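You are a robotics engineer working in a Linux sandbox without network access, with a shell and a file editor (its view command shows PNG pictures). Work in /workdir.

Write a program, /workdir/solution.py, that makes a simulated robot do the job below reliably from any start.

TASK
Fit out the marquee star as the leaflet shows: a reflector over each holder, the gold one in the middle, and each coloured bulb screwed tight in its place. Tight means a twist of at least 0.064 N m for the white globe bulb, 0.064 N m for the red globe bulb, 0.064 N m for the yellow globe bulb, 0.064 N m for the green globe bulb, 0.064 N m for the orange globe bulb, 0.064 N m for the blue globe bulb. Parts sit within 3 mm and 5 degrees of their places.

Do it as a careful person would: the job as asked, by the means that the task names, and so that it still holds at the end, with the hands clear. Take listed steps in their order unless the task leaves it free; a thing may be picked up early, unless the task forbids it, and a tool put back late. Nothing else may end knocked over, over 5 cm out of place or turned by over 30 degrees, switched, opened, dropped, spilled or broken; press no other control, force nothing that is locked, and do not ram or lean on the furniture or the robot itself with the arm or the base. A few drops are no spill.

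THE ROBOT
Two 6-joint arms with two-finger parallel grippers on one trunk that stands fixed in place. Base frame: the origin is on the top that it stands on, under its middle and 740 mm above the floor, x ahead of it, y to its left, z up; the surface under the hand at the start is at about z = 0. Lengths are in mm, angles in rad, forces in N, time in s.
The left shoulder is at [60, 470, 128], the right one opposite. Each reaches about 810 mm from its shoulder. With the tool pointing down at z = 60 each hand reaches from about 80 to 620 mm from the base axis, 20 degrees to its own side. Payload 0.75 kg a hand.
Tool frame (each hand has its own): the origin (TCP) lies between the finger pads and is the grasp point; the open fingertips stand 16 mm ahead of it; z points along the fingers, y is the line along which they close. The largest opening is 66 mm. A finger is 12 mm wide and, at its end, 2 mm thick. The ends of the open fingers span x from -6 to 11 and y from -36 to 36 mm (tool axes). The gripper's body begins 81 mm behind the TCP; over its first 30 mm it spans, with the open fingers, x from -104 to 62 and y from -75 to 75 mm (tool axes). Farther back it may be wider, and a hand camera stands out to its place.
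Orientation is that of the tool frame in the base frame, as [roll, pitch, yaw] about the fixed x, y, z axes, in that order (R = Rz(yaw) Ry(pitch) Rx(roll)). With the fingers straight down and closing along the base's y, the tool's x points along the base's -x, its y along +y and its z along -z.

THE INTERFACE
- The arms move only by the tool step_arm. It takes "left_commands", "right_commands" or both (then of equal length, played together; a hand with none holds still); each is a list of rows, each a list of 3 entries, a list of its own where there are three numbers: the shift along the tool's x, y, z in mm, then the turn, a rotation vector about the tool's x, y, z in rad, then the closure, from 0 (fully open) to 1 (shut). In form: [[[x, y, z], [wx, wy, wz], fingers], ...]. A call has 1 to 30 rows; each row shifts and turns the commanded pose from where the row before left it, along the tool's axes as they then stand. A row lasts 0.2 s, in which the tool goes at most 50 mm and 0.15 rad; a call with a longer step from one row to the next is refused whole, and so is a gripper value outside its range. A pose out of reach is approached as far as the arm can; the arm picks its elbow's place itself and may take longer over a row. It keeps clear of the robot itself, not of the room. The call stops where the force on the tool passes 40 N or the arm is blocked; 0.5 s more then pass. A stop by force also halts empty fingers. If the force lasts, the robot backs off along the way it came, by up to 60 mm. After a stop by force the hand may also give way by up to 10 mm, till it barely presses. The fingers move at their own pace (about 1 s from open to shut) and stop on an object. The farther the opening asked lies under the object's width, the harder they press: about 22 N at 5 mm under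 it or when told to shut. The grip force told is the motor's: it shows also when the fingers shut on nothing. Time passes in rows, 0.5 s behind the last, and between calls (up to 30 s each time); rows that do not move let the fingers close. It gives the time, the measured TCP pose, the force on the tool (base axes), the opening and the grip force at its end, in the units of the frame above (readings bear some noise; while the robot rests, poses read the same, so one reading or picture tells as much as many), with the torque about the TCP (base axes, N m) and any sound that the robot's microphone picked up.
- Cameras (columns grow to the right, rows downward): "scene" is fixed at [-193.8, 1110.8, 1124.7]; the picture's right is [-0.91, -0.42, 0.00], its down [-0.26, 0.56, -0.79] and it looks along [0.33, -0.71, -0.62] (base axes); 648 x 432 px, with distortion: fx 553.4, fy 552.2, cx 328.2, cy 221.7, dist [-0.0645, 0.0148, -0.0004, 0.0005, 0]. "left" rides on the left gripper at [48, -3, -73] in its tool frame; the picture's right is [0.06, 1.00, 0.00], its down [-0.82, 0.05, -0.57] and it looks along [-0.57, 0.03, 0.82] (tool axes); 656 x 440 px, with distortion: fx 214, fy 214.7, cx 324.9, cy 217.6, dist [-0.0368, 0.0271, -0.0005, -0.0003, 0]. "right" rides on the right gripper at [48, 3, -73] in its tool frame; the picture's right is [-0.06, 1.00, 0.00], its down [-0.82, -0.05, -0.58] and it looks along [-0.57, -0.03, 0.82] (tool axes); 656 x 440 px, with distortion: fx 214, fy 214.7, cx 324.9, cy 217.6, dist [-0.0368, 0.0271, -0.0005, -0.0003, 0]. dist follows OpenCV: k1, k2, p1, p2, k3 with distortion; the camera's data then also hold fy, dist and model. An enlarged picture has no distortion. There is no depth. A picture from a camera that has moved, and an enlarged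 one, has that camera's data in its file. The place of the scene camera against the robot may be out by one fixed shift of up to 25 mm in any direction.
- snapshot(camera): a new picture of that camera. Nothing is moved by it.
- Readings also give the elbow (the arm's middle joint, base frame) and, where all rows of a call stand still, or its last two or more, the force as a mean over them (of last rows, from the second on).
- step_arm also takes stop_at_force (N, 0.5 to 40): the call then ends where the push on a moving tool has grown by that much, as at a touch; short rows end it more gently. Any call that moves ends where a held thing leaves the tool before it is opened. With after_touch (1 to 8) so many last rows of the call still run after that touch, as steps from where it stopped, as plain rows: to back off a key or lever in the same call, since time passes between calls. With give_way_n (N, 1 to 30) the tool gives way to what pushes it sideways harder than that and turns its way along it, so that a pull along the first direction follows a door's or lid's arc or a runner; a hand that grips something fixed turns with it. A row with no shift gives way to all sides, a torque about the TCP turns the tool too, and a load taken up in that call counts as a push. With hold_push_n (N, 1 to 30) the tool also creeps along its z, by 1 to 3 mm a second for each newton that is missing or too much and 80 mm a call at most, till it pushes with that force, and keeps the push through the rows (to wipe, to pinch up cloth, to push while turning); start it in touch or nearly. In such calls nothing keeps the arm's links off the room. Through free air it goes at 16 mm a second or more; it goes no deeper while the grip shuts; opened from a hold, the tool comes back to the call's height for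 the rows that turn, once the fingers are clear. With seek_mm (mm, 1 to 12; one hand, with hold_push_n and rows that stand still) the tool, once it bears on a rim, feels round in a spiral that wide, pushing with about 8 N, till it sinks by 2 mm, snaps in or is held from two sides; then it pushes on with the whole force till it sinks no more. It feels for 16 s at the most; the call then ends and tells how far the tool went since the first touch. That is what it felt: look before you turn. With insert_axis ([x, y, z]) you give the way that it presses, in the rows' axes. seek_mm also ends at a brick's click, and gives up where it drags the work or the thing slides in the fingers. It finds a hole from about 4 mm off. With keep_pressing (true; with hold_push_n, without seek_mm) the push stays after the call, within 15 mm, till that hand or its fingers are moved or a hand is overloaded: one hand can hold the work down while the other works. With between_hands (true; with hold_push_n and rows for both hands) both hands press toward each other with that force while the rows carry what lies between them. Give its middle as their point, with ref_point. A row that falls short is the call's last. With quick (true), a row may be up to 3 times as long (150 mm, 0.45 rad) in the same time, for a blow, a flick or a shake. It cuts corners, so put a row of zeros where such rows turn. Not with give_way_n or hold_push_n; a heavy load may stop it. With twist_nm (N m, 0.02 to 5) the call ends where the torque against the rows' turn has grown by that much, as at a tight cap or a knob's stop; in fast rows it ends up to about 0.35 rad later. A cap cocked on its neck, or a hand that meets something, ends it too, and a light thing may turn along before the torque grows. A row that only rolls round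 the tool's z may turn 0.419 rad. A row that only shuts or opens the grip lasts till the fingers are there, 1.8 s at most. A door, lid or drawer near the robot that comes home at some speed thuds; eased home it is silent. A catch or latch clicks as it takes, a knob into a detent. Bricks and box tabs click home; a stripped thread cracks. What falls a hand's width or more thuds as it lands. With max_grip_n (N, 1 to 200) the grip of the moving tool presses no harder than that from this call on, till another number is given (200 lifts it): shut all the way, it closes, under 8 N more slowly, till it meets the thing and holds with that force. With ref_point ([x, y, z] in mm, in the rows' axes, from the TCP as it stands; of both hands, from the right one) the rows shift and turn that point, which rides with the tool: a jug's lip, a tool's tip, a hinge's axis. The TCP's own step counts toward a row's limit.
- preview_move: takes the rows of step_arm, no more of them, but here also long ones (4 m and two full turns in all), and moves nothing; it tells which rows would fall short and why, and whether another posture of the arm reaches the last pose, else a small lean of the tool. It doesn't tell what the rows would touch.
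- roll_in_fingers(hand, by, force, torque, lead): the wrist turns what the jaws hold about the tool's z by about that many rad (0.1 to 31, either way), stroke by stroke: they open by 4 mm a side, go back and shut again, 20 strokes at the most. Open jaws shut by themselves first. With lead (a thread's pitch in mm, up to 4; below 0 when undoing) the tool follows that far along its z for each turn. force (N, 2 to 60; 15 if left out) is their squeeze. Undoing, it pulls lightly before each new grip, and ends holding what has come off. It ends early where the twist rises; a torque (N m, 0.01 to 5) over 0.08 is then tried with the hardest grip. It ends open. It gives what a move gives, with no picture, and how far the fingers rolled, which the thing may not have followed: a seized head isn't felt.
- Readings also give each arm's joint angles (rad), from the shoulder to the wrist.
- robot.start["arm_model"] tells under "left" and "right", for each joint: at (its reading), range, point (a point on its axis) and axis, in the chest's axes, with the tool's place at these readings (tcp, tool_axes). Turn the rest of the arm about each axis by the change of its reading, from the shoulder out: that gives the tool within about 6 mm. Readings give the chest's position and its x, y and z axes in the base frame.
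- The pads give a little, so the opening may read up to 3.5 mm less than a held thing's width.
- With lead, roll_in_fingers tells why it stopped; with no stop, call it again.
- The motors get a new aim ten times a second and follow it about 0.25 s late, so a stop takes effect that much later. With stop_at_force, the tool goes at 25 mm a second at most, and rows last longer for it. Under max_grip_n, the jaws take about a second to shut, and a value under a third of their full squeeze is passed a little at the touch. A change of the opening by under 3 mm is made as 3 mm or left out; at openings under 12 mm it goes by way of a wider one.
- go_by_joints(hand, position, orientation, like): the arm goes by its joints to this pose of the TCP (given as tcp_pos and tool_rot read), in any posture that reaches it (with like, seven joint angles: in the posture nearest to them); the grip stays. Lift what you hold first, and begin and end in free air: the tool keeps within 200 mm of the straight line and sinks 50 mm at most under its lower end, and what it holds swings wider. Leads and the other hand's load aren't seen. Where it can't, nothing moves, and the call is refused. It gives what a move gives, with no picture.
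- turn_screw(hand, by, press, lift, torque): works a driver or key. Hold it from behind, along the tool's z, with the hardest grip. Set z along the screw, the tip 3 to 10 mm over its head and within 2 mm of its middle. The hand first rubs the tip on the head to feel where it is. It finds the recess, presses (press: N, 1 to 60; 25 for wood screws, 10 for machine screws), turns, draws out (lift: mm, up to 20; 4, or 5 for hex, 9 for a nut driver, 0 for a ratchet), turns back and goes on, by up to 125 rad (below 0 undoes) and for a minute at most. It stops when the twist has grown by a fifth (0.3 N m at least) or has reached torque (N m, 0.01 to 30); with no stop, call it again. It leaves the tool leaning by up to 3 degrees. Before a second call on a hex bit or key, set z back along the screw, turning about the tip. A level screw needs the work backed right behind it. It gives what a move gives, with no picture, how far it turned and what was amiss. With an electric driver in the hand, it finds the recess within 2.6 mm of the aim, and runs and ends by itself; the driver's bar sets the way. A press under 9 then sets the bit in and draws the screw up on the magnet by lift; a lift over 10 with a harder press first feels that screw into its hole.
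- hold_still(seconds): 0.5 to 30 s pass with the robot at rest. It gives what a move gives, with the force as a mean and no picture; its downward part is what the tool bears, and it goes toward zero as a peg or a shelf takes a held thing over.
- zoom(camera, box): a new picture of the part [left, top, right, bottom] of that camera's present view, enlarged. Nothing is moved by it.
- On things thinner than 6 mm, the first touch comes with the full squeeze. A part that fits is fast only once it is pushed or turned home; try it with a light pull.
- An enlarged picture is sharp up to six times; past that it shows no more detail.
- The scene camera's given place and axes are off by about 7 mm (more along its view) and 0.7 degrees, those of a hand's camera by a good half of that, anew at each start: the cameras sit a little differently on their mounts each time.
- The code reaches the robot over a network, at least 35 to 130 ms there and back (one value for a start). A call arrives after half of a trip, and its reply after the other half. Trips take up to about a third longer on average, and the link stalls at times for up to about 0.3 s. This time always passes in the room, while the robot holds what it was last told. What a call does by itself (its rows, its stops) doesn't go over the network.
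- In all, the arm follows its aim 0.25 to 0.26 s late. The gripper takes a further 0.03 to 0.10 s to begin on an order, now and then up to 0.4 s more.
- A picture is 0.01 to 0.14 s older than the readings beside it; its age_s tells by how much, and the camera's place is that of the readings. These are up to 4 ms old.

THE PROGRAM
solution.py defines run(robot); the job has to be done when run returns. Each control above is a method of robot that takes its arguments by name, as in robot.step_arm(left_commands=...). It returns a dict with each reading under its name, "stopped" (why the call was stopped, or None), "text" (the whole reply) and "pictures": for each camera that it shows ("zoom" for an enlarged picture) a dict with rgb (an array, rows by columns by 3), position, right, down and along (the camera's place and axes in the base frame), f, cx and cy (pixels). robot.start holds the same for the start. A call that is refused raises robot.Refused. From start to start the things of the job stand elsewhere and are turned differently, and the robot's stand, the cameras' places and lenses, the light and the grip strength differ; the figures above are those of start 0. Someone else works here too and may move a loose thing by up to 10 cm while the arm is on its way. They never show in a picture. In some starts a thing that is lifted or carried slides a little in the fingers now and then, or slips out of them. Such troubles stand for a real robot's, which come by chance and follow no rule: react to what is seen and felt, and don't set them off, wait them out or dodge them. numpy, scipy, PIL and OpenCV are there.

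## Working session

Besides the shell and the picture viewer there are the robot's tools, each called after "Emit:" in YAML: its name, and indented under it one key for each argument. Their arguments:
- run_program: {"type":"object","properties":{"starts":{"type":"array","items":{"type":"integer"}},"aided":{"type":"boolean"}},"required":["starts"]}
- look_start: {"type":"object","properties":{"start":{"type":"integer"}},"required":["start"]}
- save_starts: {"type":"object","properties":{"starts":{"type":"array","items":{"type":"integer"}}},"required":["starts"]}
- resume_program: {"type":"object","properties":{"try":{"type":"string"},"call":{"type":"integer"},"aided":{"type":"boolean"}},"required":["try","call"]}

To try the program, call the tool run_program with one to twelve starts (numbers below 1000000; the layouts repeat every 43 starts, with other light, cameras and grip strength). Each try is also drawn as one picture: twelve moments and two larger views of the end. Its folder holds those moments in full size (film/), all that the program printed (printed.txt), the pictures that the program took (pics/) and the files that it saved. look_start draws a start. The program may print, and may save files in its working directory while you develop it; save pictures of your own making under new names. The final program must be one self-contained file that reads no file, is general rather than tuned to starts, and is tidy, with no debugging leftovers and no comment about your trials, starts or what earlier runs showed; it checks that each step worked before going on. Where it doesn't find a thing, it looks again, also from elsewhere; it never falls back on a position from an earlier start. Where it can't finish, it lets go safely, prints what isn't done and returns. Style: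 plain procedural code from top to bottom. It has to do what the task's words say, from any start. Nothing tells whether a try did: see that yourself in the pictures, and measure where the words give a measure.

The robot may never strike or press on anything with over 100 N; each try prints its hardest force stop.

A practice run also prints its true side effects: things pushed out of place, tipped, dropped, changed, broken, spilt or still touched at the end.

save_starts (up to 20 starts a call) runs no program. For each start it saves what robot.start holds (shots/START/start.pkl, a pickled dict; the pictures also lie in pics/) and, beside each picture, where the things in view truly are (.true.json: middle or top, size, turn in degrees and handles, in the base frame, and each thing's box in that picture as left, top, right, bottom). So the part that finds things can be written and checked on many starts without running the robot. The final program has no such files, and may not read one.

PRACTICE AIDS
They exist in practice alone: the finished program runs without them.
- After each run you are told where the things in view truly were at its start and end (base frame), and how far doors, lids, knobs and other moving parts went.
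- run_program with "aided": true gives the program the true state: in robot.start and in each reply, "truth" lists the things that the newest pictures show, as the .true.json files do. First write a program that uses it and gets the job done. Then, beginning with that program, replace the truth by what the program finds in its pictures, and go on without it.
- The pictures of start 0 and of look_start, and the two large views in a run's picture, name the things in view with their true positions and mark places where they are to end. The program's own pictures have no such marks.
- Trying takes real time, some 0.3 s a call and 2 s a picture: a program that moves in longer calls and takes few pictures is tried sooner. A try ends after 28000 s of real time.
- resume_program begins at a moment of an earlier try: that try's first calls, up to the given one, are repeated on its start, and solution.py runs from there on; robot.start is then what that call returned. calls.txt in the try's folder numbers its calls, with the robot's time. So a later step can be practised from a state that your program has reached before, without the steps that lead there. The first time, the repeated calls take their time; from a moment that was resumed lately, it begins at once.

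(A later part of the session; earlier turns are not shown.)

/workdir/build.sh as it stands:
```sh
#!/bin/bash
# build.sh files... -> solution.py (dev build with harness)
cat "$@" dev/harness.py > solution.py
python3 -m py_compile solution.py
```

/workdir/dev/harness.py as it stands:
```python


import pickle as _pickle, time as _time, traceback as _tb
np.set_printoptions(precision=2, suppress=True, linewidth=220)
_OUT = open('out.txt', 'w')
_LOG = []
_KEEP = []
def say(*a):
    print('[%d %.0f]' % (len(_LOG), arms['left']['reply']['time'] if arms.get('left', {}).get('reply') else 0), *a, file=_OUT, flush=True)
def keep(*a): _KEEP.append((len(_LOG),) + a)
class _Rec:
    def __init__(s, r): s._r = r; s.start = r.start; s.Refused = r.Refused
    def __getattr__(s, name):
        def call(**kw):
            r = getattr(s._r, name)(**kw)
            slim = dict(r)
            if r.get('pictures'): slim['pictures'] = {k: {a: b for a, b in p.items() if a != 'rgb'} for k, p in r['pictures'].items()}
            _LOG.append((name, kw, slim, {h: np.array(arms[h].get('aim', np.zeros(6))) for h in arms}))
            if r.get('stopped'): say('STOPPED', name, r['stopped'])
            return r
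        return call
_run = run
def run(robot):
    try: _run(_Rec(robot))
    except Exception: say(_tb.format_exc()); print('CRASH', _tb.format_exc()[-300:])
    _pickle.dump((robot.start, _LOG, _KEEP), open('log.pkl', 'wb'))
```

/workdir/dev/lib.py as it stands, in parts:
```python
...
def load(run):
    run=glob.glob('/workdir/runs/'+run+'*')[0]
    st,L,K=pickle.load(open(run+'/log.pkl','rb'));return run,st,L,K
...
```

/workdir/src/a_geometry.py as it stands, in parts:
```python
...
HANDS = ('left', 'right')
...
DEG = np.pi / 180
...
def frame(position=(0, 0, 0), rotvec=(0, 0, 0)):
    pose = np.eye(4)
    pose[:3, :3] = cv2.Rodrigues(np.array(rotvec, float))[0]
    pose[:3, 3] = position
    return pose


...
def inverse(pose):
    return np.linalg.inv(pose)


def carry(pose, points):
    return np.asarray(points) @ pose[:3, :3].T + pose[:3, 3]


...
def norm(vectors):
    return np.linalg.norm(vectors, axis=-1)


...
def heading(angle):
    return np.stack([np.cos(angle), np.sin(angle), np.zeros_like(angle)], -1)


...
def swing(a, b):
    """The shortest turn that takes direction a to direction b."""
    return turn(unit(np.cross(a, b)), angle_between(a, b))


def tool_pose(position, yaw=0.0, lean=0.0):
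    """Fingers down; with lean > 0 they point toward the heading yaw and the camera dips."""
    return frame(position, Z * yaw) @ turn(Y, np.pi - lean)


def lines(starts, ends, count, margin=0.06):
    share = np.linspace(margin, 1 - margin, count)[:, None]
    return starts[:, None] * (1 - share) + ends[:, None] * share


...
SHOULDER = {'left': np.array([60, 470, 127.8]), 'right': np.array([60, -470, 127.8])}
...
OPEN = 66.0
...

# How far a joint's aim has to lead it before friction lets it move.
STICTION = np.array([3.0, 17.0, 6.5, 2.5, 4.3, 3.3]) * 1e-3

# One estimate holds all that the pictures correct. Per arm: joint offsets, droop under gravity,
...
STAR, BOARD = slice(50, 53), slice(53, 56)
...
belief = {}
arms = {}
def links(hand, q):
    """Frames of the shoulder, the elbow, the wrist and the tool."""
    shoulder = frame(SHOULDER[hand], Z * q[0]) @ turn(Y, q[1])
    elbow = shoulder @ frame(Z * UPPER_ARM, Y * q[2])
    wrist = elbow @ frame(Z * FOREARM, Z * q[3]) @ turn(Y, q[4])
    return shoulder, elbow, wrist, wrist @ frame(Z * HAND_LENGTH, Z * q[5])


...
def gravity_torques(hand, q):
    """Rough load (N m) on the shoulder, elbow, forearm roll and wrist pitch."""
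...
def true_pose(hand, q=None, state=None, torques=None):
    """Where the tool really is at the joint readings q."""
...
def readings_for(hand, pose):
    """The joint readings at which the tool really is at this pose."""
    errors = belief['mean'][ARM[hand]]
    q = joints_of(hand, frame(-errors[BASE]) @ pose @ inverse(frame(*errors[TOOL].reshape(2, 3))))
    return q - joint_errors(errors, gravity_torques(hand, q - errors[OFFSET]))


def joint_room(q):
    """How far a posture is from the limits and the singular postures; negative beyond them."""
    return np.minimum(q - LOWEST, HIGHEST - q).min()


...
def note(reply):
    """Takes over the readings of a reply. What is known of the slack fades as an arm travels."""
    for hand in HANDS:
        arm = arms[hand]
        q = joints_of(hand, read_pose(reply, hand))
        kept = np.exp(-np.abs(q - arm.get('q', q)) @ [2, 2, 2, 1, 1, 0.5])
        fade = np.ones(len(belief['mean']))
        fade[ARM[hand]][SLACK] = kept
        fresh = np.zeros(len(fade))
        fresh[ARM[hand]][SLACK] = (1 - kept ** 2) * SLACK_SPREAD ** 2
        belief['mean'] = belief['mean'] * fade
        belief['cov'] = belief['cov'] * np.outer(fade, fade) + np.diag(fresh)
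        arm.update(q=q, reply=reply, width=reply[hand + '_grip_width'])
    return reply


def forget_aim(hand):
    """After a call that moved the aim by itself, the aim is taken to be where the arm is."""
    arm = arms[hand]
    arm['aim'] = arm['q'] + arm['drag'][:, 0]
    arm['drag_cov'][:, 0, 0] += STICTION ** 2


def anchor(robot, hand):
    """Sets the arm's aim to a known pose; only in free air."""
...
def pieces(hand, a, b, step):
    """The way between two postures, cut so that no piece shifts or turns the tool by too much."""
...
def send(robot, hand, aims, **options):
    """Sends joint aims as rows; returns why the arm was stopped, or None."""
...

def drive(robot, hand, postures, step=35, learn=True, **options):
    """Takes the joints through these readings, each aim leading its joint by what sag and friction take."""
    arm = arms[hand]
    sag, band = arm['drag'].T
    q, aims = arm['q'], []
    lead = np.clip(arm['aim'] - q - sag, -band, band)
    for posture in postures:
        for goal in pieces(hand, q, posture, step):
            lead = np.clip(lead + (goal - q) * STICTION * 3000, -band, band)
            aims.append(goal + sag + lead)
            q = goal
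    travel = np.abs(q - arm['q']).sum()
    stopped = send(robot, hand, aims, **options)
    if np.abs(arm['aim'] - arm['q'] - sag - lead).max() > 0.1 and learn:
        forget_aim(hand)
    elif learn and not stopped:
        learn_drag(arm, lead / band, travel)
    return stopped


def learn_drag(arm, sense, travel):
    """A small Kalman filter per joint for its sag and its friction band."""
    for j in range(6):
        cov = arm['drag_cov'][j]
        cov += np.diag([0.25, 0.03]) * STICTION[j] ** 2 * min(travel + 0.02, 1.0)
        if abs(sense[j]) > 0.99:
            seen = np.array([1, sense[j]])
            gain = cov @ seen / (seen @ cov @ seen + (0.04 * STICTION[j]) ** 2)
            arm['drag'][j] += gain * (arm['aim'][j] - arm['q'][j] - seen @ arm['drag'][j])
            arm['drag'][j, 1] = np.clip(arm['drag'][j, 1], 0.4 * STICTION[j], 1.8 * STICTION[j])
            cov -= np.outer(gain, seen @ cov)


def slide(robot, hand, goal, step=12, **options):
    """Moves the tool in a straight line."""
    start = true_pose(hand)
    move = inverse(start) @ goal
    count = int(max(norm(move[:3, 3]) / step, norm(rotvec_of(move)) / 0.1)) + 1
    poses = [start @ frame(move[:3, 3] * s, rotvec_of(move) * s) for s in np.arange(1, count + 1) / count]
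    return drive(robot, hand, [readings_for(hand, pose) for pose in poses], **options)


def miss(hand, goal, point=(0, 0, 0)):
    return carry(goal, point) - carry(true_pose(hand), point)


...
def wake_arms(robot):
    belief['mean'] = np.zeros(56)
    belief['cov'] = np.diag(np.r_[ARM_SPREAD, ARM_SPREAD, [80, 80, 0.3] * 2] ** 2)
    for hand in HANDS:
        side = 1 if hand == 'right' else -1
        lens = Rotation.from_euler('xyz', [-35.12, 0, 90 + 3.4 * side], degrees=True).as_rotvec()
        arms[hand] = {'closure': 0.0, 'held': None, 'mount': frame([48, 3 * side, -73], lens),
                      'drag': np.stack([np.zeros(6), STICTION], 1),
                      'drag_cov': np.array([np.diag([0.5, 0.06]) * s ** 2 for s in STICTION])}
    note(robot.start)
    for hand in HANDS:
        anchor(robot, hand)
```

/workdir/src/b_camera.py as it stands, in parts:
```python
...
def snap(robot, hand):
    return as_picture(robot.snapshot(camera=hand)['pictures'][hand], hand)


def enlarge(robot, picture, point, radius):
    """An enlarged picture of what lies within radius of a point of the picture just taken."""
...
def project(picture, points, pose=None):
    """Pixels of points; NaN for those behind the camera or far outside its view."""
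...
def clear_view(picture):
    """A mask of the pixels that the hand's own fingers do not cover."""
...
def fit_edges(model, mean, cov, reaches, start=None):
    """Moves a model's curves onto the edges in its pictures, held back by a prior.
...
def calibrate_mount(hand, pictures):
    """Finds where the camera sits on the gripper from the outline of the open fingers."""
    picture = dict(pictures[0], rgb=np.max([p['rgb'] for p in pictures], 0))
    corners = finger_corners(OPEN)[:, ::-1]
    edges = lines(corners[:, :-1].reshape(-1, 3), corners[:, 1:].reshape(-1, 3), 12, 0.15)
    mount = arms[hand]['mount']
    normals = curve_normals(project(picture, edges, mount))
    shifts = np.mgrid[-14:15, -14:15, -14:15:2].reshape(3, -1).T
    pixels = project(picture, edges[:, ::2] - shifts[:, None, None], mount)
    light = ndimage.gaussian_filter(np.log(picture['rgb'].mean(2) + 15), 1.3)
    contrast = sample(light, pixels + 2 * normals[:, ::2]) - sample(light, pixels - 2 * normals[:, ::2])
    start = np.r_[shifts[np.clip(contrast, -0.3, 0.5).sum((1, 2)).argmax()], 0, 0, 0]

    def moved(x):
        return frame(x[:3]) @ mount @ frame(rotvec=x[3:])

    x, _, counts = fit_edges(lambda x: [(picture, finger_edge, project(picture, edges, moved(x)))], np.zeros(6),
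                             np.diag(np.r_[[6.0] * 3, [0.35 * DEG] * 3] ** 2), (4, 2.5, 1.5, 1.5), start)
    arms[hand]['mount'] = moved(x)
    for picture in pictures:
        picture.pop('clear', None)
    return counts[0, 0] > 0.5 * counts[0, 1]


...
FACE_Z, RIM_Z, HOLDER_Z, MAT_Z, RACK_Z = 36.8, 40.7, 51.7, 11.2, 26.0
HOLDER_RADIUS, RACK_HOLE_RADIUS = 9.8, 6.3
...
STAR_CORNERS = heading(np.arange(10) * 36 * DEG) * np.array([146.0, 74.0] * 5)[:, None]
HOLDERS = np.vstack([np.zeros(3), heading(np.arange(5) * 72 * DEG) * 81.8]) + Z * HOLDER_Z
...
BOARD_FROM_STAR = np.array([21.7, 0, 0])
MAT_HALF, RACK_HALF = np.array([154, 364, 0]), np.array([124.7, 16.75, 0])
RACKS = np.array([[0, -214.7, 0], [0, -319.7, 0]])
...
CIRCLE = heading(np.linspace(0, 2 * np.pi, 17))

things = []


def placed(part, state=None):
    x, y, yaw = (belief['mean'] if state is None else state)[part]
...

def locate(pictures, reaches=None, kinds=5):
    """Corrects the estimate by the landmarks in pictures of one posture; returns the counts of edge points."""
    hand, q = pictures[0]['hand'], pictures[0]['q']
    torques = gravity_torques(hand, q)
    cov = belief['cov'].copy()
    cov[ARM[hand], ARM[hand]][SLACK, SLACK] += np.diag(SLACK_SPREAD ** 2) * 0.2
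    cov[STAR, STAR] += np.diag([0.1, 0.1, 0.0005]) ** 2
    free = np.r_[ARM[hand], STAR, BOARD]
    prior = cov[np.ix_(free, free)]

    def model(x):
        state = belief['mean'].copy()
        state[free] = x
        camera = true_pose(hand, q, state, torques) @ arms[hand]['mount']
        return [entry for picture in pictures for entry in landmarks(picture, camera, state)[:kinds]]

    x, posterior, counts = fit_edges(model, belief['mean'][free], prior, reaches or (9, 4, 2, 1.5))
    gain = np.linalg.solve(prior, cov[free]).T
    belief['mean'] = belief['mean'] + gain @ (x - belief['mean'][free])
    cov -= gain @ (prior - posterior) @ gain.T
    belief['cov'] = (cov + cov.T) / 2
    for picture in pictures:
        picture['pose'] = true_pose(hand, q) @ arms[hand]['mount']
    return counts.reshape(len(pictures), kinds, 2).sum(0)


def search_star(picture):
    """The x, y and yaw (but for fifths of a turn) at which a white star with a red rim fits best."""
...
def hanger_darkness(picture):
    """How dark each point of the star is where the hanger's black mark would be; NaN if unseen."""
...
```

View /workdir/pics/m.png

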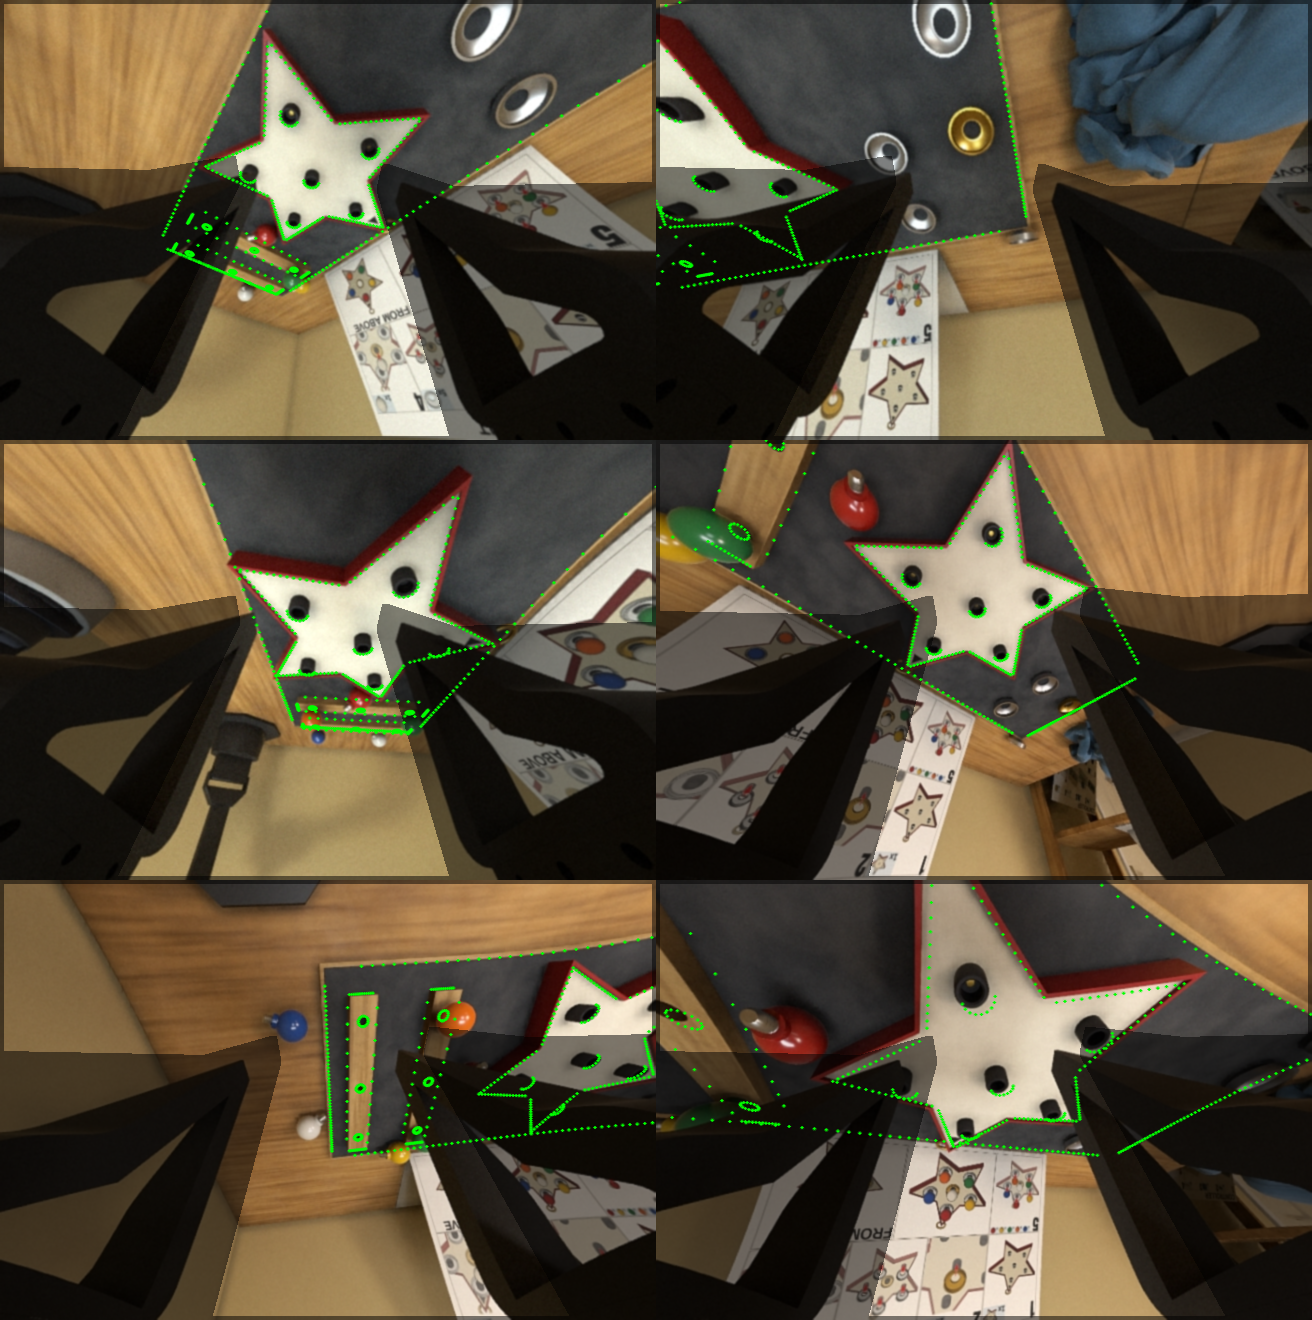

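```bash
cd /workdir; sed -i 's/corners = finger_corners(OPEN)\[:, ::-1\]/corners = finger_corners(OPEN)/' src/b_camera.py; python3 t13.py 010_start0 010_start6 010_start5 | sed 's/  */ /g' | cut -c1-150
```

```text
left True [ 1.98 -2.55 0.16] [-0.17 -0. 0.25] 0.11100029945373535
[349. -51. 0.] [-4.56 -5.27 -5.37 -5.43 -5.34]
0 [148 149 46 47 54 85 17 50 29 58] jump [0.98 3.22 0.48] [-0.96 0.27 0.15] 0.37
1 [101 106 25 33 85 100 5 34 9 27] jump [3.82 1.02 0.82] [-0.1 -0.15 0.48] 0.10
2 [43 58 15 18 81 91 0 0 0 0] jump [-1.49 -0.07 -0.9 ] [-0.1 -0.13 -0.29] 0.09
3 [69 69 28 28 34 47 0 0 0 0] jump [1.07 0.51 0.32] [-0.13 -0.07 -0.42] 0.10
4 [24 24 2 2 32 56 0 0 0 0] jump [-0.25 0.21 -0.02] [-0.04 -0.01 0.02] 0.09
5 [123 139 32 54 51 109 29 96 15 102] jump [-0.23 0.46 0.53] [0.29 0.15 0.09] 0.10
6 [120 136 35 54 50 109 28 96 16 102] jump [0.17 0.14 0.52] [ 0.03 0.05 -0.05] 0.09
7 [88 88 27 27 12 22 2 2 0 0] jump [-0.35 0.97 -0.59] [-0.08 0.07 0.04] 0.11
8 [89 89 25 27 12 20 2 2 0 0] jump [ 0.07 -0.18 -0.23] [ 0.02 -0.02 0.06] 0.10
9 [139 146 38 45 35 96 38 82 9 97] jump [ 0.44 0.21 -0.2 ] [-0.01 0.03 0.04] 0.11
10 [141 146 38 45 37 97 36 82 9 96] jump [-0.1 0.01 0.02] [ 0.02 -0.02 0. ] 0.10
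11 [83 92 21 27 40 59 15 36 9 34] jump [-0.21 -1.08 -0.31] [-0.07 -0.05 0.21] 0.11
12 [81 92 17 27 41 61 15 36 7 34] jump [ 0.13 -0.26 0.28] [-0.03 0.04 -0.03] 0.10
13 [113 125 35 45 30 73 4 52 8 68] jump [-0.19 0.42 0.36] [ 0.01 0.09 -0.02] 0.09
14 [112 126 31 45 29 74 2 52 7 68] jump [-0.37 0.32 -0.83] [-0.04 -0.11 -0. ] 0.10
15 [87 88 30 30 23 36 3 4 15 17] jump [-0.33 0.03 0.33] [ 0.08 -0.03 -0.07] 0.11
16 [81 82 29 29 23 34 1 3 11 12] jump [-0.13 -0.06 -0.04] [-0.03 -0.03 0.09] 0.11
off [-0.29 -0.64 0.33 1.36 0.03 -0.06] droop [-0. 0.18 0.01 0.13] base [-0. -0. -0.34] tool [0.25 0.66 0.14] [ 0.28 -0.19 -0. ] [349.78 -42.1 0.22 371
right True [-4.04 3.81 1.23] [ 0.05 -0.3 0.32] 0.11835980415344238
0 [147 147 44 45 66 80 14 27 15 34] jump [12.53 3.66 -2.89] [-1.98 2.15 -1.01] 0.22
1 [ 76 90 22 26 87 101 52 66 83 93] jump [ 2.77 -0.4 -1.83] [-0.21 -0.25 0.05] 0.11
2 [75 75 27 36 39 45 31 55 51 68] jump [-3.72 -2.86 1.07] [ 0.12 0.1 -0.37] 0.09
3 [27 32 0 0 29 36 14 44 53 68] jump [-0.72 -0.93 1.86] [ 0.04 0.42 -0.1 ] 0.08
4 [29 29 9 9 75 83 19 71 67 68] jump [ 0.47 -0.02 1.15] [-0.08 0.22 0.02] 0.09
5 [114 125 38 54 79 102 14 18 9 10] jump [-0.45 -0.13 -0.46] [-0.02 -0.48 -0.15] 0.10
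6 [113 127 41 54 87 105 15 19 16 17] jump [ 0.08 -0.02 -0.43] [ 0.03 -0.14 0.08] 0.10
7 [92 92 33 37 46 63 0 0 0 0] jump [ 0.2 0.24 -0.93] [ 0.03 -0.07 0.02] 0.10
8 [94 95 34 39 52 65 0 0 0 0] jump [-0.15 0.06 -0.37] [-0.04 -0.04 0.02] 0.10
9 [106 115 37 46 23 38 8 11 15 17] jump [-1.67 1.22 -0.52] [-0.17 -0.17 0.06] 0.10
10 [106 117 39 45 25 39 9 13 15 17] jump [-0.05 0.09 0.36] [ 0.1 -0.01 -0.02] 0.09
11 [64 65 13 19 21 27 23 33 10 24] jump [0.24 0.52 0.44] [-0.04 0.07 -0.06] 0.09
12 [63 64 11 18 19 27 16 25 2 17] jump [-0.03 0.02 -0.12] [-0.01 -0.01 -0.05] 0.12
13 [63 72 26 27 26 28 18 24 30 30] jump [ 0.19 0.35 -0.37] [ 0.03 -0.03 0.03] 0.11
14 [67 74 26 27 26 29 18 22 29 30] jump [ 0.07 0.45 -0.16] [-0.02 -0.01 -0.03] 0.11
15 [118 124 37 45 70 88 0 0 0 0] jump [-0.36 0.35 0.21] [ 0.03 -0. -0.03] 0.10
16 [117 123 34 45 70 88 0 0 0 0] jump [ 0.08 0.23 -0.28] [-0.02 -0.02 -0.1 ] 0.11
off [-0.92 -0.29 0.12 2.17 2.07 -2.42] droop [-0.01 0.05 -0.1 -0.05] base [ 0.05 0.03 -0.05] tool [-0.3 0.05 0.16] [-0. 0.03 -0.06] [345.57 -45.83 -0.
left True [-1.58 -0.77 1.75] [-0.02 0.17 -0.11] 0.10178899765014648
[298. -33. 0.] [-4.49 -5.09 nan -5.42 -5.23]
0 [137 139 37 54 51 81 15 42 20 34] jump [-11.52 2.5 1.46] [-1.01 -2.57 0.3 ] 0.38
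1 [108 112 24 27 69 84 4 28 15 17] jump [0.26 0.59 0.45] [-0.19 -0.05 -0.46] 0.10
2 [ 53 66 2 5 63 100 0 0 0 0] jump [0.83 0.12 0.88] [ 0.03 -0.17 -0.24] 0.09
3 [42 47 23 23 22 32 0 0 0 0] jump [ 0.06 -0.12 -0.07] [ 0. -0.1 -0.13] 0.09
4 [32 32 9 9 19 41 0 0 0 0] jump [ 0.63 -0.13 0.42] [ 0. 0.03 -0.03] 0.08
5 [101 133 24 48 38 108 16 96 11 102] jump [-0.25 1.19 0.08] [-0.03 0.19 0.02] 0.10
6 [107 131 23 45 44 108 14 96 9 102] jump [ 0.01 0.09 -0.27] [-0.05 -0. 0.03] 0.10
7 [66 66 21 21 22 25 3 4 0 0] jump [ 0.64 -0.14 -0.75] [0.02 0.18 0.19] 0.09
8 [66 66 25 25 20 23 2 2 0 0] jump [ 0.12 0.26 -0.23] [-0.07 0.01 -0.05] 0.09
9 [119 129 25 43 29 97 39 96 13 102] jump [ 0.54 0.52 -0.09] [ 0.04 0.1 -0.02] 0.10
10 [117 128 25 43 35 97 34 96 10 102] jump [-0.16 -0.47 -0.01] [0.06 0. 0.08] 0.10
11 [33 38 18 18 23 48 13 30 1 29] jump [ 0.06 -0.48 -0.64] [0.07 0.02 0.18] 0.10
12 [31 34 13 19 26 45 12 28 1 16] jump [-0.23 -0.02 -0.03] [ 0. -0.07 -0.07] 0.09
13 [101 110 22 29 33 67 3 44 3 34] jump [0.25 0.3 0.2 ] [-0.08 0.08 -0.09] 0.10
14 [ 99 108 16 30 28 64 4 44 2 34] jump [-0.02 -0.21 -0.8 ] [-0.03 -0.05 0.04] 0.09
15 [81 83 33 36 23 27 5 9 0 0] jump [-0.2 0.12 -0.39] [-0.1 0.03 -0.03] 0.10
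16 [73 76 30 34 21 25 5 7 0 0] jump [-0.19 -0.07 0.12] [ 0.02 -0.01 -0.04] 0.10
off [-0.28 0.22 -0.16 1.46 -2.42 -0.51] droop [-0.01 -0.01 0.14 0.3 ] base [-0.01 0. -0.61] tool [0.11 0.48 0.19] [ 0.06 -0.05 -0.02] [314.02 -43.06 0
right True [-0.23 -4.26 4.13] [-0.09 -0.03 -0.19] 0.10627126693725586
0 [134 135 48 50 55 79 20 20 15 17] jump [-1.92 -5.54 1.35] [1.3 0.62 1.41] 0.19
1 [ 99 108 22 25 75 96 52 65 65 85] jump [ 5.77 -0.01 2.82] [-0.11 0.17 0.35] 0.10
2 [71 71 21 25 21 33 23 44 34 42] jump [-2.02 -1.25 -0.51] [-0.13 -0.09 -0.1 ] 0.09
3 [ 0 0 0 0 35 46 28 43 34 34] jump [0.84 0.47 1.42] [-0.03 0.2 0.01] 0.09
4 [14 14 6 6 60 70 46 72 64 85] jump [ 1.41 -0.48 0.56] [-0.05 0.01 -0.06] 0.09
5 [113 128 29 45 74 104 17 21 6 24] jump [ 0.3 -0.08 -0.32] [-0.11 0.11 -0.16] 0.10
6 [112 128 30 45 76 105 16 22 12 24] jump [ 0.12 0.13 -0.07] [-0.02 -0.04 0.07] 0.11
7 [68 68 23 28 39 55 0 0 0 0] jump [ 0.08 -0.17 -1.48] [ 0.11 -0.11 0.08] 0.10
8 [72 72 25 30 44 60 0 0 0 0] jump [0.24 0.27 0.33] [ 0.05 0.08 -0.06] 0.09
9 [85 88 34 38 21 31 8 21 17 17] jump [-0.16 -0.18 -0.21] [-0.01 -0.19 -0.05] 0.09
10 [87 90 36 36 29 34 19 22 17 17] jump [ 0.17 0.14 -0.06] [-0.05 0.05 0.04] 0.09
11 [40 40 8 16 21 28 23 24 16 17] jump [-0.17 -0.04 -0.02] [-0.08 0.01 -0.08] 0.10
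12 [39 39 8 12 20 27 20 20 15 17] jump [ 0.07 -0.01 0.29] [-0.08 0.08 0.01] 0.10
13 [58 58 10 10 36 46 29 40 33 34] jump [-0.07 0.51 0.05] [ 0.01 -0.04 -0.03] 0.09
14 [59 59 11 13 32 41 32 42 34 34] jump [ 0.19 0.15 -0.52] [-0. 0.01 0.01] 0.10
15 [ 93 107 23 36 53 88 0 0 0 0] jump [-0.07 0.2 -0.36] [ 0.01 0.04 -0.08] 0.09
16 [ 92 106 22 36 53 87 0 0 0 0] jump [0.23 0.14 0.28] [-0.06 0.05 0.03] 0.10
off [-0.41 -0.58 0.52 -1.29 0.15 1.05] droop [ 0.04 0.05 -0.06 -0.11] base [ 0.03 1.11 -0.13] tool [-0.3 -0.08 -0.01] [-0.17 0.13 0.02] [304.89 -50.85
left True [ 0.63 -0.87 0.24] [ 0.01 -0.03 -0.58] 0.08926773071289062
[358. -51. 0.] [-4.54 -5.22 -5.35 -5.42 -5.29]
0 [148 150 45 45 53 87 19 52 36 68] jump [ 3.8 -5.12 -1.62] [ 1.93 0.81 -0.54] 0.38
1 [102 112 34 36 87 105 7 36 15 34] jump [-0.17 0.37 0.07] [-0.12 -0.15 -0.35] 0.10
2 [45 62 14 18 85 90 0 0 0 0] jump [-0.21 0.18 -0.63] [-0.03 -0.14 -0.1 ] 0.09
3 [77 79 33 36 56 56 0 0 0 0] jump [1.34 0.19 0.92] [-0.08 0.1 -0.29] 0.09
4 [28 28 7 7 58 58 0 0 0 0] jump [0.25 0.21 0.51] [-0.02 0.05 -0.05] 0.09
5 [125 141 32 54 47 110 30 96 8 102] jump [-0.44 0.1 0.24] [0.22 0.14 0.06] 0.10
6 [122 138 33 54 47 110 30 96 8 102] jump [-0.34 0.05 -0.01] [-0.02 -0.04 0.08] 0.09
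7 [88 90 27 27 14 20 1 2 0 0] jump [-0.11 0.67 -0.55] [ 0.01 0.14 -0.07] 0.09
8 [90 92 28 29 14 21 1 3 0 0] jump [-0.07 0. -0.03] [ 0.01 -0.01 -0.02] 0.09
9 [137 141 39 45 36 94 36 83 6 102] jump [ 0.38 0.22 -0.61] [ 0. -0.02 0. ] 0.10
10 [136 140 40 45 38 96 36 82 6 102] jump [-0.08 -0.12 -0.01] [ 0.02 -0.02 0.06] 0.11
11 [ 88 100 17 27 37 63 5 37 9 34] jump [0.58 0.38 0.1 ] [-0.06 0.04 -0.11] 0.09
12 [88 99 21 31 37 63 6 36 8 34] jump [ 0.63 2. -0.15] [-0.04 0.02 -0.25] 0.11
13 [119 130 38 45 34 74 12 51 6 68] jump [-1.29 -1.38 -0.23] [ 0.05 -0.04 0.23] 0.09
14 [113 127 35 45 23 72 3 52 5 68] jump [ 0.03 -0.28 -0.15] [0.05 0.02 0.06] 0.09
15 [91 93 28 30 29 33 1 4 5 10] jump [-0.56 -0.29 0.14] [ 0.1 -0.12 -0.03] 0.09
16 [77 80 28 29 29 33 0 3 0 5] jump [ 1.04 -1.03 -0.24] [0.12 0.07 0.16] 0.10
off [ 0.14 -0.25 -0.1 -1.52 0.78 -1.03] droop [-0.02 0.1 -0.05 0.17] base [ 0. -0. -0.37] tool [0.09 0.38 0.09] [ 0.33 -0.11 -0.03] [345.86 -47.92 -0.
right True [-2.65 1.53 4.29] [ 0.07 -0.16 0.43] 0.09410738945007324
0 [158 158 54 54 66 84 9 24 1 23] jump [ 4.29 9.02 -5.67] [-5.32 -1.18 -0.98] 0.21
1 [103 109 32 36 97 105 48 64 53 77] jump [-2.11 -1.12 -3.77] [-0.23 -0.22 -0.08] 0.10
2 [87 89 35 45 41 46 30 54 40 61] jump [-3.05 -2.21 2.75] [ 0.04 0.25 -0.24] 0.10
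3 [40 47 1 1 54 58 28 54 49 68] jump [-0.69 -0.58 2.71] [ 0.14 0.37 -0.11] 0.10
4 [47 48 12 12 80 87 26 81 51 73] jump [ 0.02 -0.56 0.43] [ 0.08 0.13 -0.12] 0.12
5 [104 116 38 52 75 102 0 0 0 0] jump [-1.73 0.42 -0.62] [ 0.15 -0.38 -0.15] 0.11
6 [108 120 41 53 75 102 0 6 0 0] jump [-0.13 0.04 0.26] [-0.01 -0.02 0.02] 0.10
7 [91 91 33 35 56 65 0 0 0 0] jump [-0.05 0.74 -1.93] [-0.05 -0.13 0.03] 0.09
8 [93 93 34 36 59 67 0 0 0 0] jump [-0.27 -0.03 -0.22] [-0. -0.07 0.06] 0.09
9 [112 120 37 48 22 46 6 8 4 10] jump [-0.76 2.25 -1.53] [-0.4 -0.13 -0.07] 0.10
10 [114 122 38 46 25 50 7 10 9 15] jump [-0.5 -0.22 -0.6 ] [-0.02 -0.06 0.04] 0.09
11 [76 77 26 31 18 27 14 23 1 17] jump [0.46 0.66 1.17] [-0.1 0.2 0.04] 0.10
12 [74 75 18 24 17 25 15 23 0 17] jump [0.18 0.31 0.08] [ 0.01 0.03 -0.03] 0.10
13 [87 87 27 27 17 20 17 19 12 17] jump [ 0.11 0.54 -0.49] [-0.07 0.01 0. ] 0.10
14 [89 89 27 27 18 21 19 19 15 17] jump [-0.23 0.13 -0.06] [ 0.01 -0.06 0.01] 0.10
15 [112 118 34 43 59 89 0 0 0 0] jump [-0.06 1.06 0.63] [-0.14 -0.03 -0.14] 0.10
16 [111 118 36 43 62 90 0 0 0 0] jump [-0.27 -0. -0.11] [ 0.04 -0.06 0.12] 0.10
off [-1.24 0.11 -0.14 5.29 -0.92 -2.79] droop [-0.05 -0.01 -0.03 -0.1 ] base [ 0.01 -1.87 -0.13] tool [-0.44 -0.21 -0.08] [-0.18 0.09 -0.07] [352.42 -
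```

```bash
cd /workdir; python3 - <<'E'
s=open('src/a_geometry.py').read()
s=s.replace('''# How far a joint's aim has to lead it before friction lets it move.
STICTION = np.array([3.0, 17.0, 6.5, 2.5, 4.3, 3.3]) * 1e-3
''','''# The joints are soft: how far an aim has to lead its joint against friction, how far the joint
# sags per N m of load, and by how much its resting place scatters (rad).
STICTION = np.array([2.5, 19.0, 7.5, 1.2, 3.2, 3.0]) * 1e-3
SAG = np.array([2.95, 1.6, 14.0, 7.0]) * 1e-3
SCATTER = np.array([1.3, 2.5, 3.0, 1.8, 2.2, 2.2]) * 1e-3
''')
s=s.replace('''def forget_aim(hand):''','''def sag_at(hand, q):
    return arms[hand]['drag'][:, 0] - np.r_[0, SAG * gravity_torques(hand, q), 0]


def forget_aim(hand):''')
s=s.replace('''    arm['aim'] = arm['q'] + arm['drag'][:, 0]
    arm['drag_cov'][:, 0, 0] += STICTION ** 2
''','''    arm['drag'][:, 0] = 0
    arm['aim'] = arm['q'] + sag_at(hand, arm['q'])
    arm['drag_cov'][:, 0, 0] += STICTION ** 2
''')
a=s.index('def drive(');b=s.index('def slide(')
s=s[:a]+'''def drive(robot, hand, postures, step=35, learn=True, **options):
    """Takes the joints through these readings, each aim leading its joint by what sag and friction take."""
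    arm = arms[hand]
    band = arm['drag'][:, 1].copy()
    q, aims = arm['q'], []
    lead = np.clip(arm['aim'] - q - sag_at(hand, q), -band, band)
    for posture in postures:
        for goal in pieces(hand, q, posture, step):
            lead = np.clip(lead + (goal - q) * band * 1500, -band, band)
            aims.append(goal + sag_at(hand, goal) + lead)
            q = goal
    distance = np.abs(q - arm['q']).sum()
    stopped = send(robot, hand, aims, **options)
    if learn and not stopped:
        if np.abs(q - arm['q']).max() > 0.1:
            forget_aim(hand)
        else:
            learn_drag(arm, lead / band, q - arm['q'], distance)
    return stopped


def learn_drag(arm, sense, shortfall, distance):
    """A small Kalman filter per joint for its remaining sag and its friction."""
    for j in range(6):
        cov = arm['drag_cov'][j]
        cov += np.diag([2.0 * min(distance + 0.15, 1.0), 0.03]) * SCATTER[j] ** 2
        if abs(sense[j]) > 0.99:
            seen = np.array([1, sense[j]])
            gain = cov @ seen / (seen @ cov @ seen + SCATTER[j] ** 2)
            arm['drag'][j] += gain * shortfall[j]
            arm['drag'][j, 1] = np.clip(arm['drag'][j, 1], 0.6 * STICTION[j], 1.5 * STICTION[j])
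            cov -= np.outer(gain, seen @ cov)


'''+s[b:]
s=s.replace("np.array([np.diag([0.5, 0.06]) * s ** 2 for s in STICTION])","np.array([np.eye(2) * 0.02 * s ** 2 for s in STICTION])")
s=s.replace('''    for hand in HANDS:
        anchor(robot, hand)
''','''    for hand in HANDS:
        anchor(robot, hand)
        arms[hand]['drag_cov'][:, 0, 0] = SCATTER ** 2
''')
open('src/a_geometry.py','w').write(s)

s=open('src/b_camera.py').read()
s=s.replace('''things = []


def placed''','''# The loose parts: each a dict with kind, colour and pose, whose z is the part's axis.
things = []


def placed''')
s=s.replace('''def locate(pictures, reaches=None, kinds=5):''','''def without_things(picture, hide):
    """The picture with those things masked out as well."""
    mask = clear_view(picture).copy()
    for thing in hide:
        for points in body_of(thing):
            pixels = project(picture, carry(thing['pose'], points))
            if np.isfinite(pixels).all():
                cv2.fillConvexPoly(mask, cv2.convexHull(np.int32(pixels.round())), 0)
    return dict(picture, clear=mask)


def locate(pictures, reaches=None, kinds=5):''')
s=s.replace('''    prior = cov[np.ix_(free, free)]
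''','''    prior = cov[np.ix_(free, free)]
    masked = [without_things(picture, things) for picture in pictures]
''')
s=s.replace("return [entry for picture in pictures for entry in landmarks","return [entry for picture in masked for entry in landmarks")
s+='''

def find_star(pictures):
    """Finds the star, its hanger and the board from scratch; the first picture shows it best."""
    first = pictures[0]
    for part in (STAR, BOARD):
        belief['cov'][part] = belief['cov'][:, part] = 0
        belief['cov'][part, part] = np.diag([80, 80, 0.3]) ** 2
    belief['mean'][STAR] = search_star(first)
    found, shown = locate([first], (20, 10, 5, 2, 1.5), 1)[0]
    darkness = hanger_darkness(first)
    if found < max(60, 0.6 * shown) or np.isnan(darkness).sum() > 2:
        return False
    if np.nanmax(darkness) - np.sort(darkness[np.isfinite(darkness)])[-2] < 0.3:
        return False
    belief['mean'][STAR][2] += np.nanargmax(darkness) * 72 * DEG
    belief['mean'][BOARD] = belief['mean'][STAR] + placed(STAR)[:3, :3] @ BOARD_FROM_STAR
    belief['cov'][BOARD] = belief['cov'][STAR]
    belief['cov'][:, BOARD] = belief['cov'][:, STAR]
    belief['cov'][BOARD, BOARD] += np.diag([10, 10, 0.03]) ** 2
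    return True
'''
open('src/b_camera.py','w').write(s)
E
cat > src/c_things.py <<'E'


# ---------------------------------------------------------------- bulbs and reflectors

# A bulb's origin is the middle of its globe, and its cap points along -z.
GLOBE, COLLAR_RADIUS, COLLAR_END, CAP_RADIUS, CAP_END = 19.5, 8.75, 24.2, 5.85, 35.5
# A reflector's origin is the middle of its rim, and its bowl opens along +z.
RIM_OUTER, RIM_INNER, WALL_DEPTH, HOLE_RADIUS, HOLE_DEPTH, BOWL_DEPTH = 25.0, 22.3, 10.0, 10.7, 14.0, 17.0

BALL = np.concatenate([CIRCLE * np.cos(a) + Z * np.sin(a) for a in np.linspace(-1.4, 1.4, 8)])


def body_of(thing):
    """Convex clouds of points that cover a thing with a little to spare, in its own frame."""
    if thing['kind'] == 'bulb':
        return BALL * (GLOBE + 2.5), np.vstack([CIRCLE * 11 - Z * 20, CIRCLE * 8 - Z * (CAP_END + 1)])
    return (np.vstack([CIRCLE * (RIM_OUTER + 2) + Z * 2, CIRCLE * (RIM_OUTER + 2) - Z * BOWL_DEPTH]),)


def limb(centre, radius, eye, count=48):
    """The outline of a ball as the eye sees it."""
    distance = norm(eye - centre)
    ring = heading(np.linspace(0, 2 * np.pi, count)) * np.sqrt(1 - (radius / distance) ** 2) + Z * radius / distance
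    return centre + radius * carry(swing(Z, eye - centre), ring)


def stem_outline(eye):
    """The outline of a bulb's collar and cap for an eye in the bulb's frame; NaN behind the globe."""
    facing, curves = np.arctan2(eye[1], eye[0]), []
    for radius, top, bottom in ((COLLAR_RADIUS, 18.5, COLLAR_END), (CAP_RADIUS, COLLAR_END + 0.5, CAP_END - 2)):
        half = np.arccos(radius / max(np.hypot(eye[0], eye[1]), radius))
        left, right = radius * heading(facing + np.array([-half, half]))
        curves += list(lines(np.array([left - Z * top, right - Z * bottom]),
                             np.array([left - Z * bottom, right - Z * top]), 8))
        arc = np.linspace(-half, half, 8) if eye[2] > -bottom else np.linspace(-half, half - 2 * np.pi, 8)
        curves.append(radius * heading(facing + arc) - Z * bottom)
    curves = np.array(curves)
    sight = curves - eye
    nearest = eye + sight * np.clip(-(sight @ eye) / (sight ** 2).sum(-1), 0, 1)[..., None]
    curves[norm(nearest) < GLOBE + 0.4] = np.nan
    return curves


def outline(kind, pose, picture):
    """The edges that a thing at this pose shows in a picture, as entries for fit_edges."""
    camera = inverse(pose) @ picture['pose']
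    eye = camera[:3, 3]
    if kind == 'bulb':
        curves = [limb(np.zeros(3), GLOBE, eye)[None], stem_outline(eye)]
    else:
        ring = heading(np.linspace(0, 2 * np.pi, 40))
        hole = ring * HOLE_RADIUS - Z * HOLE_DEPTH
        through_rim = hole + (eye - hole) * HOLE_DEPTH / max(eye[2] + HOLE_DEPTH, 1)
        hole[norm(through_rim) > RIM_INNER - 0.7] = np.nan
        curves = [ring[None] * RIM_OUTER, ring[None] * RIM_INNER, hole[None]]
    return [(picture, any_edge, project(picture, points, camera)) for points in curves]


def fit_thing(kind, pose, pictures, shift, tilt, reaches):
    """Refines a pose that is known to within shift (mm) and tilt (rad); also gives the counts of edge points."""
    def moved(x):
        return frame(x[:3]) @ pose @ frame(rotvec=np.r_[x[3:], 0])

    x, cov, counts = fit_edges(lambda x: [entry for picture in pictures for entry in outline(kind, moved(x), picture)],
                               np.zeros(5), np.diag(np.r_[np.broadcast_to(shift, 3), tilt, tilt] ** 2), reaches)
    return moved(x), counts.reshape(len(pictures), -1, 2).sum(0), cov
E
cat > src/d_paths.py <<'E'


# ---------------------------------------------------------------- keeping clear

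def box_points(low, high, spacing=16):
    axes = [np.linspace(a, b, int((b - a) / spacing) + 2) for a, b in zip(low, high)]
    points = np.stack(np.meshgrid(*axes), -1).reshape(-1, 3)
    return points[((points == low) | (points == high)).sum(1) >= 2]


# The gripper in the tool frame: its rail, its camera and the box opposite; and one finger, with y from its pad.
GRIPPER_BODY = np.vstack([box_points([-25, -75, -111], [25, 75, -72]), box_points([25, -12, -110], [62, 12, -68]),
                          box_points([-104, -25, -135], [-25, 25, -81])])
FINGER_BODY = np.array([[-2, 0, 16], [9, 0, 17], [-2, 3, 16], [9, 3, 16], [-8, 2, 2], [12, 2, 2], [-5, 9, 2], [11, 9, 2],
                        [-12, 3, -11], [17, 3, -11], [-8, 15, -11], [14, 15, -11], [-21, 5, -35], [25, 5, -35],
                        [-12, 26, -35], [15, 26, -35], [-22, 36, -58], [22, 36, -58]], float)


def arm_balls(hand, q):
    """Centres and radii of balls that cover the forearm and the wrist."""
    _, elbow, wrist, tool = links(hand, q)
    centres = [np.linspace(elbow[:3, 3], wrist[:3, 3], 6), np.linspace(wrist[:3, 3], carry(tool, -Z * 125), 3)]
    return np.vstack(centres), 40.0


def gripper_points(width):
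    finger = FINGER_BODY + Y * width / 2
    return np.vstack([GRIPPER_BODY, finger, finger * [1, -1, 1]])


def box_distance(points, middle, half):
    outside = np.abs(points - middle) - half
    return norm(np.maximum(outside, 0)) + np.minimum(outside.max(-1), 0)


def upright_distance(sideways, above):
    return np.hypot(np.maximum(sideways, 0), np.maximum(above, 0)) + np.minimum(np.maximum(sideways, above), 0)


def star_distance(points):
    """Sideways distance from the star's body, for points in its frame."""
    angle = np.abs((np.arctan2(points[..., 1], points[..., 0]) + 36 * DEG) % (72 * DEG) - 36 * DEG)
    folded = heading(angle) * norm(points[..., :2])[..., None] - STAR_CORNERS[0]
    side = STAR_CORNERS[1] - STAR_CORNERS[0]
    beside = folded - side * np.clip(folded @ side / (side @ side), 0, 1)[..., None]
    return norm(beside) * np.sign(beside @ np.cross(side, Z)) - 5


def thing_distance(thing, points):
    local = carry(inverse(thing['pose']), points)
    radius, height = norm(local[..., :2]), local[..., 2]
    if thing['kind'] == 'bulb':
        return np.minimum(norm(local) - GLOBE, upright_distance(radius - 8, np.abs(height + 25) - 10.5))
    return upright_distance(radius - RIM_OUTER, np.abs(height + BOWL_DEPTH / 2) - BOWL_DEPTH / 2)


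def scene_distance(points, ignore=()):
    """How far points are from the table and all on it; the leaflet and the room beside the board count as solid."""
    on_board, on_star = carry(inverse(placed(BOARD)), points), carry(inverse(placed(STAR)), points)
    height = points[..., 2]
    distances = [height, box_distance(on_board, 0, MAT_HALF + [6, 6, MAT_Z]),
                 upright_distance(star_distance(on_star), height - RIM_Z),
                 upright_distance(norm((on_star[..., None, :] - HOLDERS)[..., :2]).min(-1) - HOLDER_RADIUS,
                                  height - HOLDER_Z),
                 upright_distance(np.abs(on_board[..., 1]) - 250, 0.94 * (172 - on_board[..., 0]) + 0.34 * height),
                 upright_distance(430 - on_board[..., 1], height - 95),
                 norm(points[..., :2]) - 70]
    distances += [box_distance(on_board, rack, RACK_HALF + Z * RACK_Z) for rack in RACKS]
    distances += [thing_distance(thing, points) for thing in things if not any(thing is other for other in ignore)]
    return np.min(distances, 0)


def clearance(hand, q, width, ignore=(), load=None):
    """The least gap that the arm, and the load that it holds, leave at this posture."""
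    tool = true_pose(hand, q)
    points = gripper_points(width)
    if load is not None:
        points = np.vstack([points] + [carry(load['grip'], cloud[::3]) for cloud in body_of(load)])
    points = carry(tool, points)
    centres, radius = arm_balls(hand, q)
    other = HANDS[hand == 'left']
    others = np.vstack([arm_balls(other, arms[other]['q'])[0], carry(true_pose(other), gripper_points(OPEN)[::4])])
    gaps = scene_distance(np.vstack([points, centres]), (*ignore, load))
    gaps[len(points):] -= radius
    between = norm(np.vstack([points[::3], centres])[:, None] - others).min() - 2 * radius
    return min(gaps.min(), between)


def travel(robot, hand, pose, margin=15):
    """Goes to a pose through free air, over what is in the way."""
    arm = arms[hand]
    start, goal = arm['q'], readings_for(hand, pose)

    def gap(q):
        return clearance(hand, q, arm['width'], load=arm['held'])

    needed = min(margin, gap(start) - 1, gap(goal) - 1)
    ways = []
    for rise in (0, 0.08, 0.16, 0.26, 0.38):
        lift = np.array([0, -rise, 0, 0, 0, 0])
        way = [start + lift, goal + lift, goal] if rise else [goal]
        least = min(gap(q) for a, b in zip([start] + way, way) for q in pieces(hand, a, b, 25))
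        ways.append((least, way))
        if least >= needed:
            break
    return drive(robot, hand, max(ways, key=lambda entry: entry[0])[1])


def choose_pose(hand, candidates, margin=10, ignore=()):
    """Of (cost, pose) pairs, the cheapest that the arm reaches with room to spare; None if there is none."""
    rated = []
    for cost, pose in candidates:
        q = readings_for(hand, pose)
        room = joint_room(q)
        if room > 0:
            rated.append((cost + 3 * max(0.3 - room, 0) + 0.1 * np.abs(q - arms[hand]['q']).sum(), q, pose))
    for _, q, pose in sorted(rated, key=lambda entry: entry[0]):
        if clearance(hand, q, arms[hand]['width'], ignore, arms[hand]['held']) > margin:
            return pose
    return None


def outward(hand, point):
    return np.arctan2(*(point - SHOULDER[hand])[1::-1])


def viewpoint(hand, point, distance, roll=0.0, lean=0.0):
    """A pose from which the camera sees a point between and ahead of the fingers."""
    return choose_pose(hand, [
        (abs(more_lean) * 2 + abs(more_roll) + extra / 40,
         tool_pose(point, outward(hand, point), lean + more_lean) @ frame(-Z * (distance + extra), Z * (roll + more_roll)))
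        for more_lean in np.array([0, 10, -10, 20, 30, 45]) * DEG for more_roll in (0, 0.6, -0.6)
        for extra in (0, 30, 60)])


def look(robot, hand, point=None, radius=45):
    """Takes a picture, and an enlarged one of a point; corrects the estimate by them."""
    pictures = [snap(robot, hand)]
    held = arms[hand]['held']
    if held is not None:
        held['pose'] = true_pose(hand) @ held['grip']
    locate(pictures)
    if point is not None:
        pictures.append(enlarge(robot, pictures[0], point, radius))
    return pictures
E
cat > dev/common.py <<'E'


def dev_survey(robot):
    wake_arms(robot)
    V={'left':[([310,40,230],-55,10),([300,130,220],-45,0),([270,230,220],-35,-5),([420,200,220],-30,0),([370,290,200],-20,0)],
       'right':[([320,-110,230],50,5),([300,-250,220],40,0),([430,-270,220],25,0),([430,-440,220],0,0),([260,-440,220],0,-5)]}
    drive(robot,'right',[readings_for('right',tool_pose([280,-350,220],30*DEG,0))])
    PP={}
    for h in HANDS:
        P=PP[h]=[]
        for p,y,l in V[h]:
            drive(robot,h,[readings_for(h,tool_pose(p,y*DEG,l*DEG))]);P.append(snap(robot,h))
        say('mount',calibrate_mount(h,P))
        for p in P: p['pose']=true_pose(h,p['q'])@arms[h]['mount']
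        if h=='left': say('star',find_star(P))
        else: locate(P[:1],(45,25,12,6),1)
        for p in P+P: c=locate([p])
    say('world',belief['mean'][50:])
    return PP
def kp(tag,P,*a): keep(tag,[{k:v for k,v in p.items() if k not in('rgb','clear')} for p in P],{h:arms[h]['mount'] for h in HANDS},belief['mean'].copy(),*a)
_as_picture=as_picture
def as_picture(*a,**k):
    p=_as_picture(*a,**k);p['call']=len(_LOG)-1;return p
def dev_truth(robot):
    T=robot.start['truth'];s=[t for t in T if t['name']=='marquee star'][0]
    M=placed(STAR)@frame(-(np.array(s['centre'])-[23.6,0,0])*[1,1,0])
    return [(t['name'].split()[0],'bulb' if 'bulb' in t['name'] else 'reflector',carry(M,t['centre']),t['tilt']) for t in T if 'bulb' in t['name'] or 'reflector' in t['name']]
E
cat > dev/e2.py <<'E'


def run(robot):
    PP=dev_survey(robot);T=dev_truth(robot)
    for h in HANDS: kp('survey',PP[h])
    for h,kind in (('left','reflector'),('right','bulb')):
        for col,k,c,tilt in T:
            if k!=kind: continue
            P=[]
            for roll in (-.8,.8):
                g=viewpoint(h,c,70,roll)
                if g is None: say('noview',col);continue
                travel(robot,h,g);m=miss(h,g);P+=look(robot,h,c);say(col,c,m)
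            kp('thing',P,col,k,c,tilt)
        travel(robot,h,tool_pose([280,300 if h=='left' else -380,200],0,0))
E
./build.sh src/*.py dev/common.py dev/e2.py
```

```text
(no output)
```

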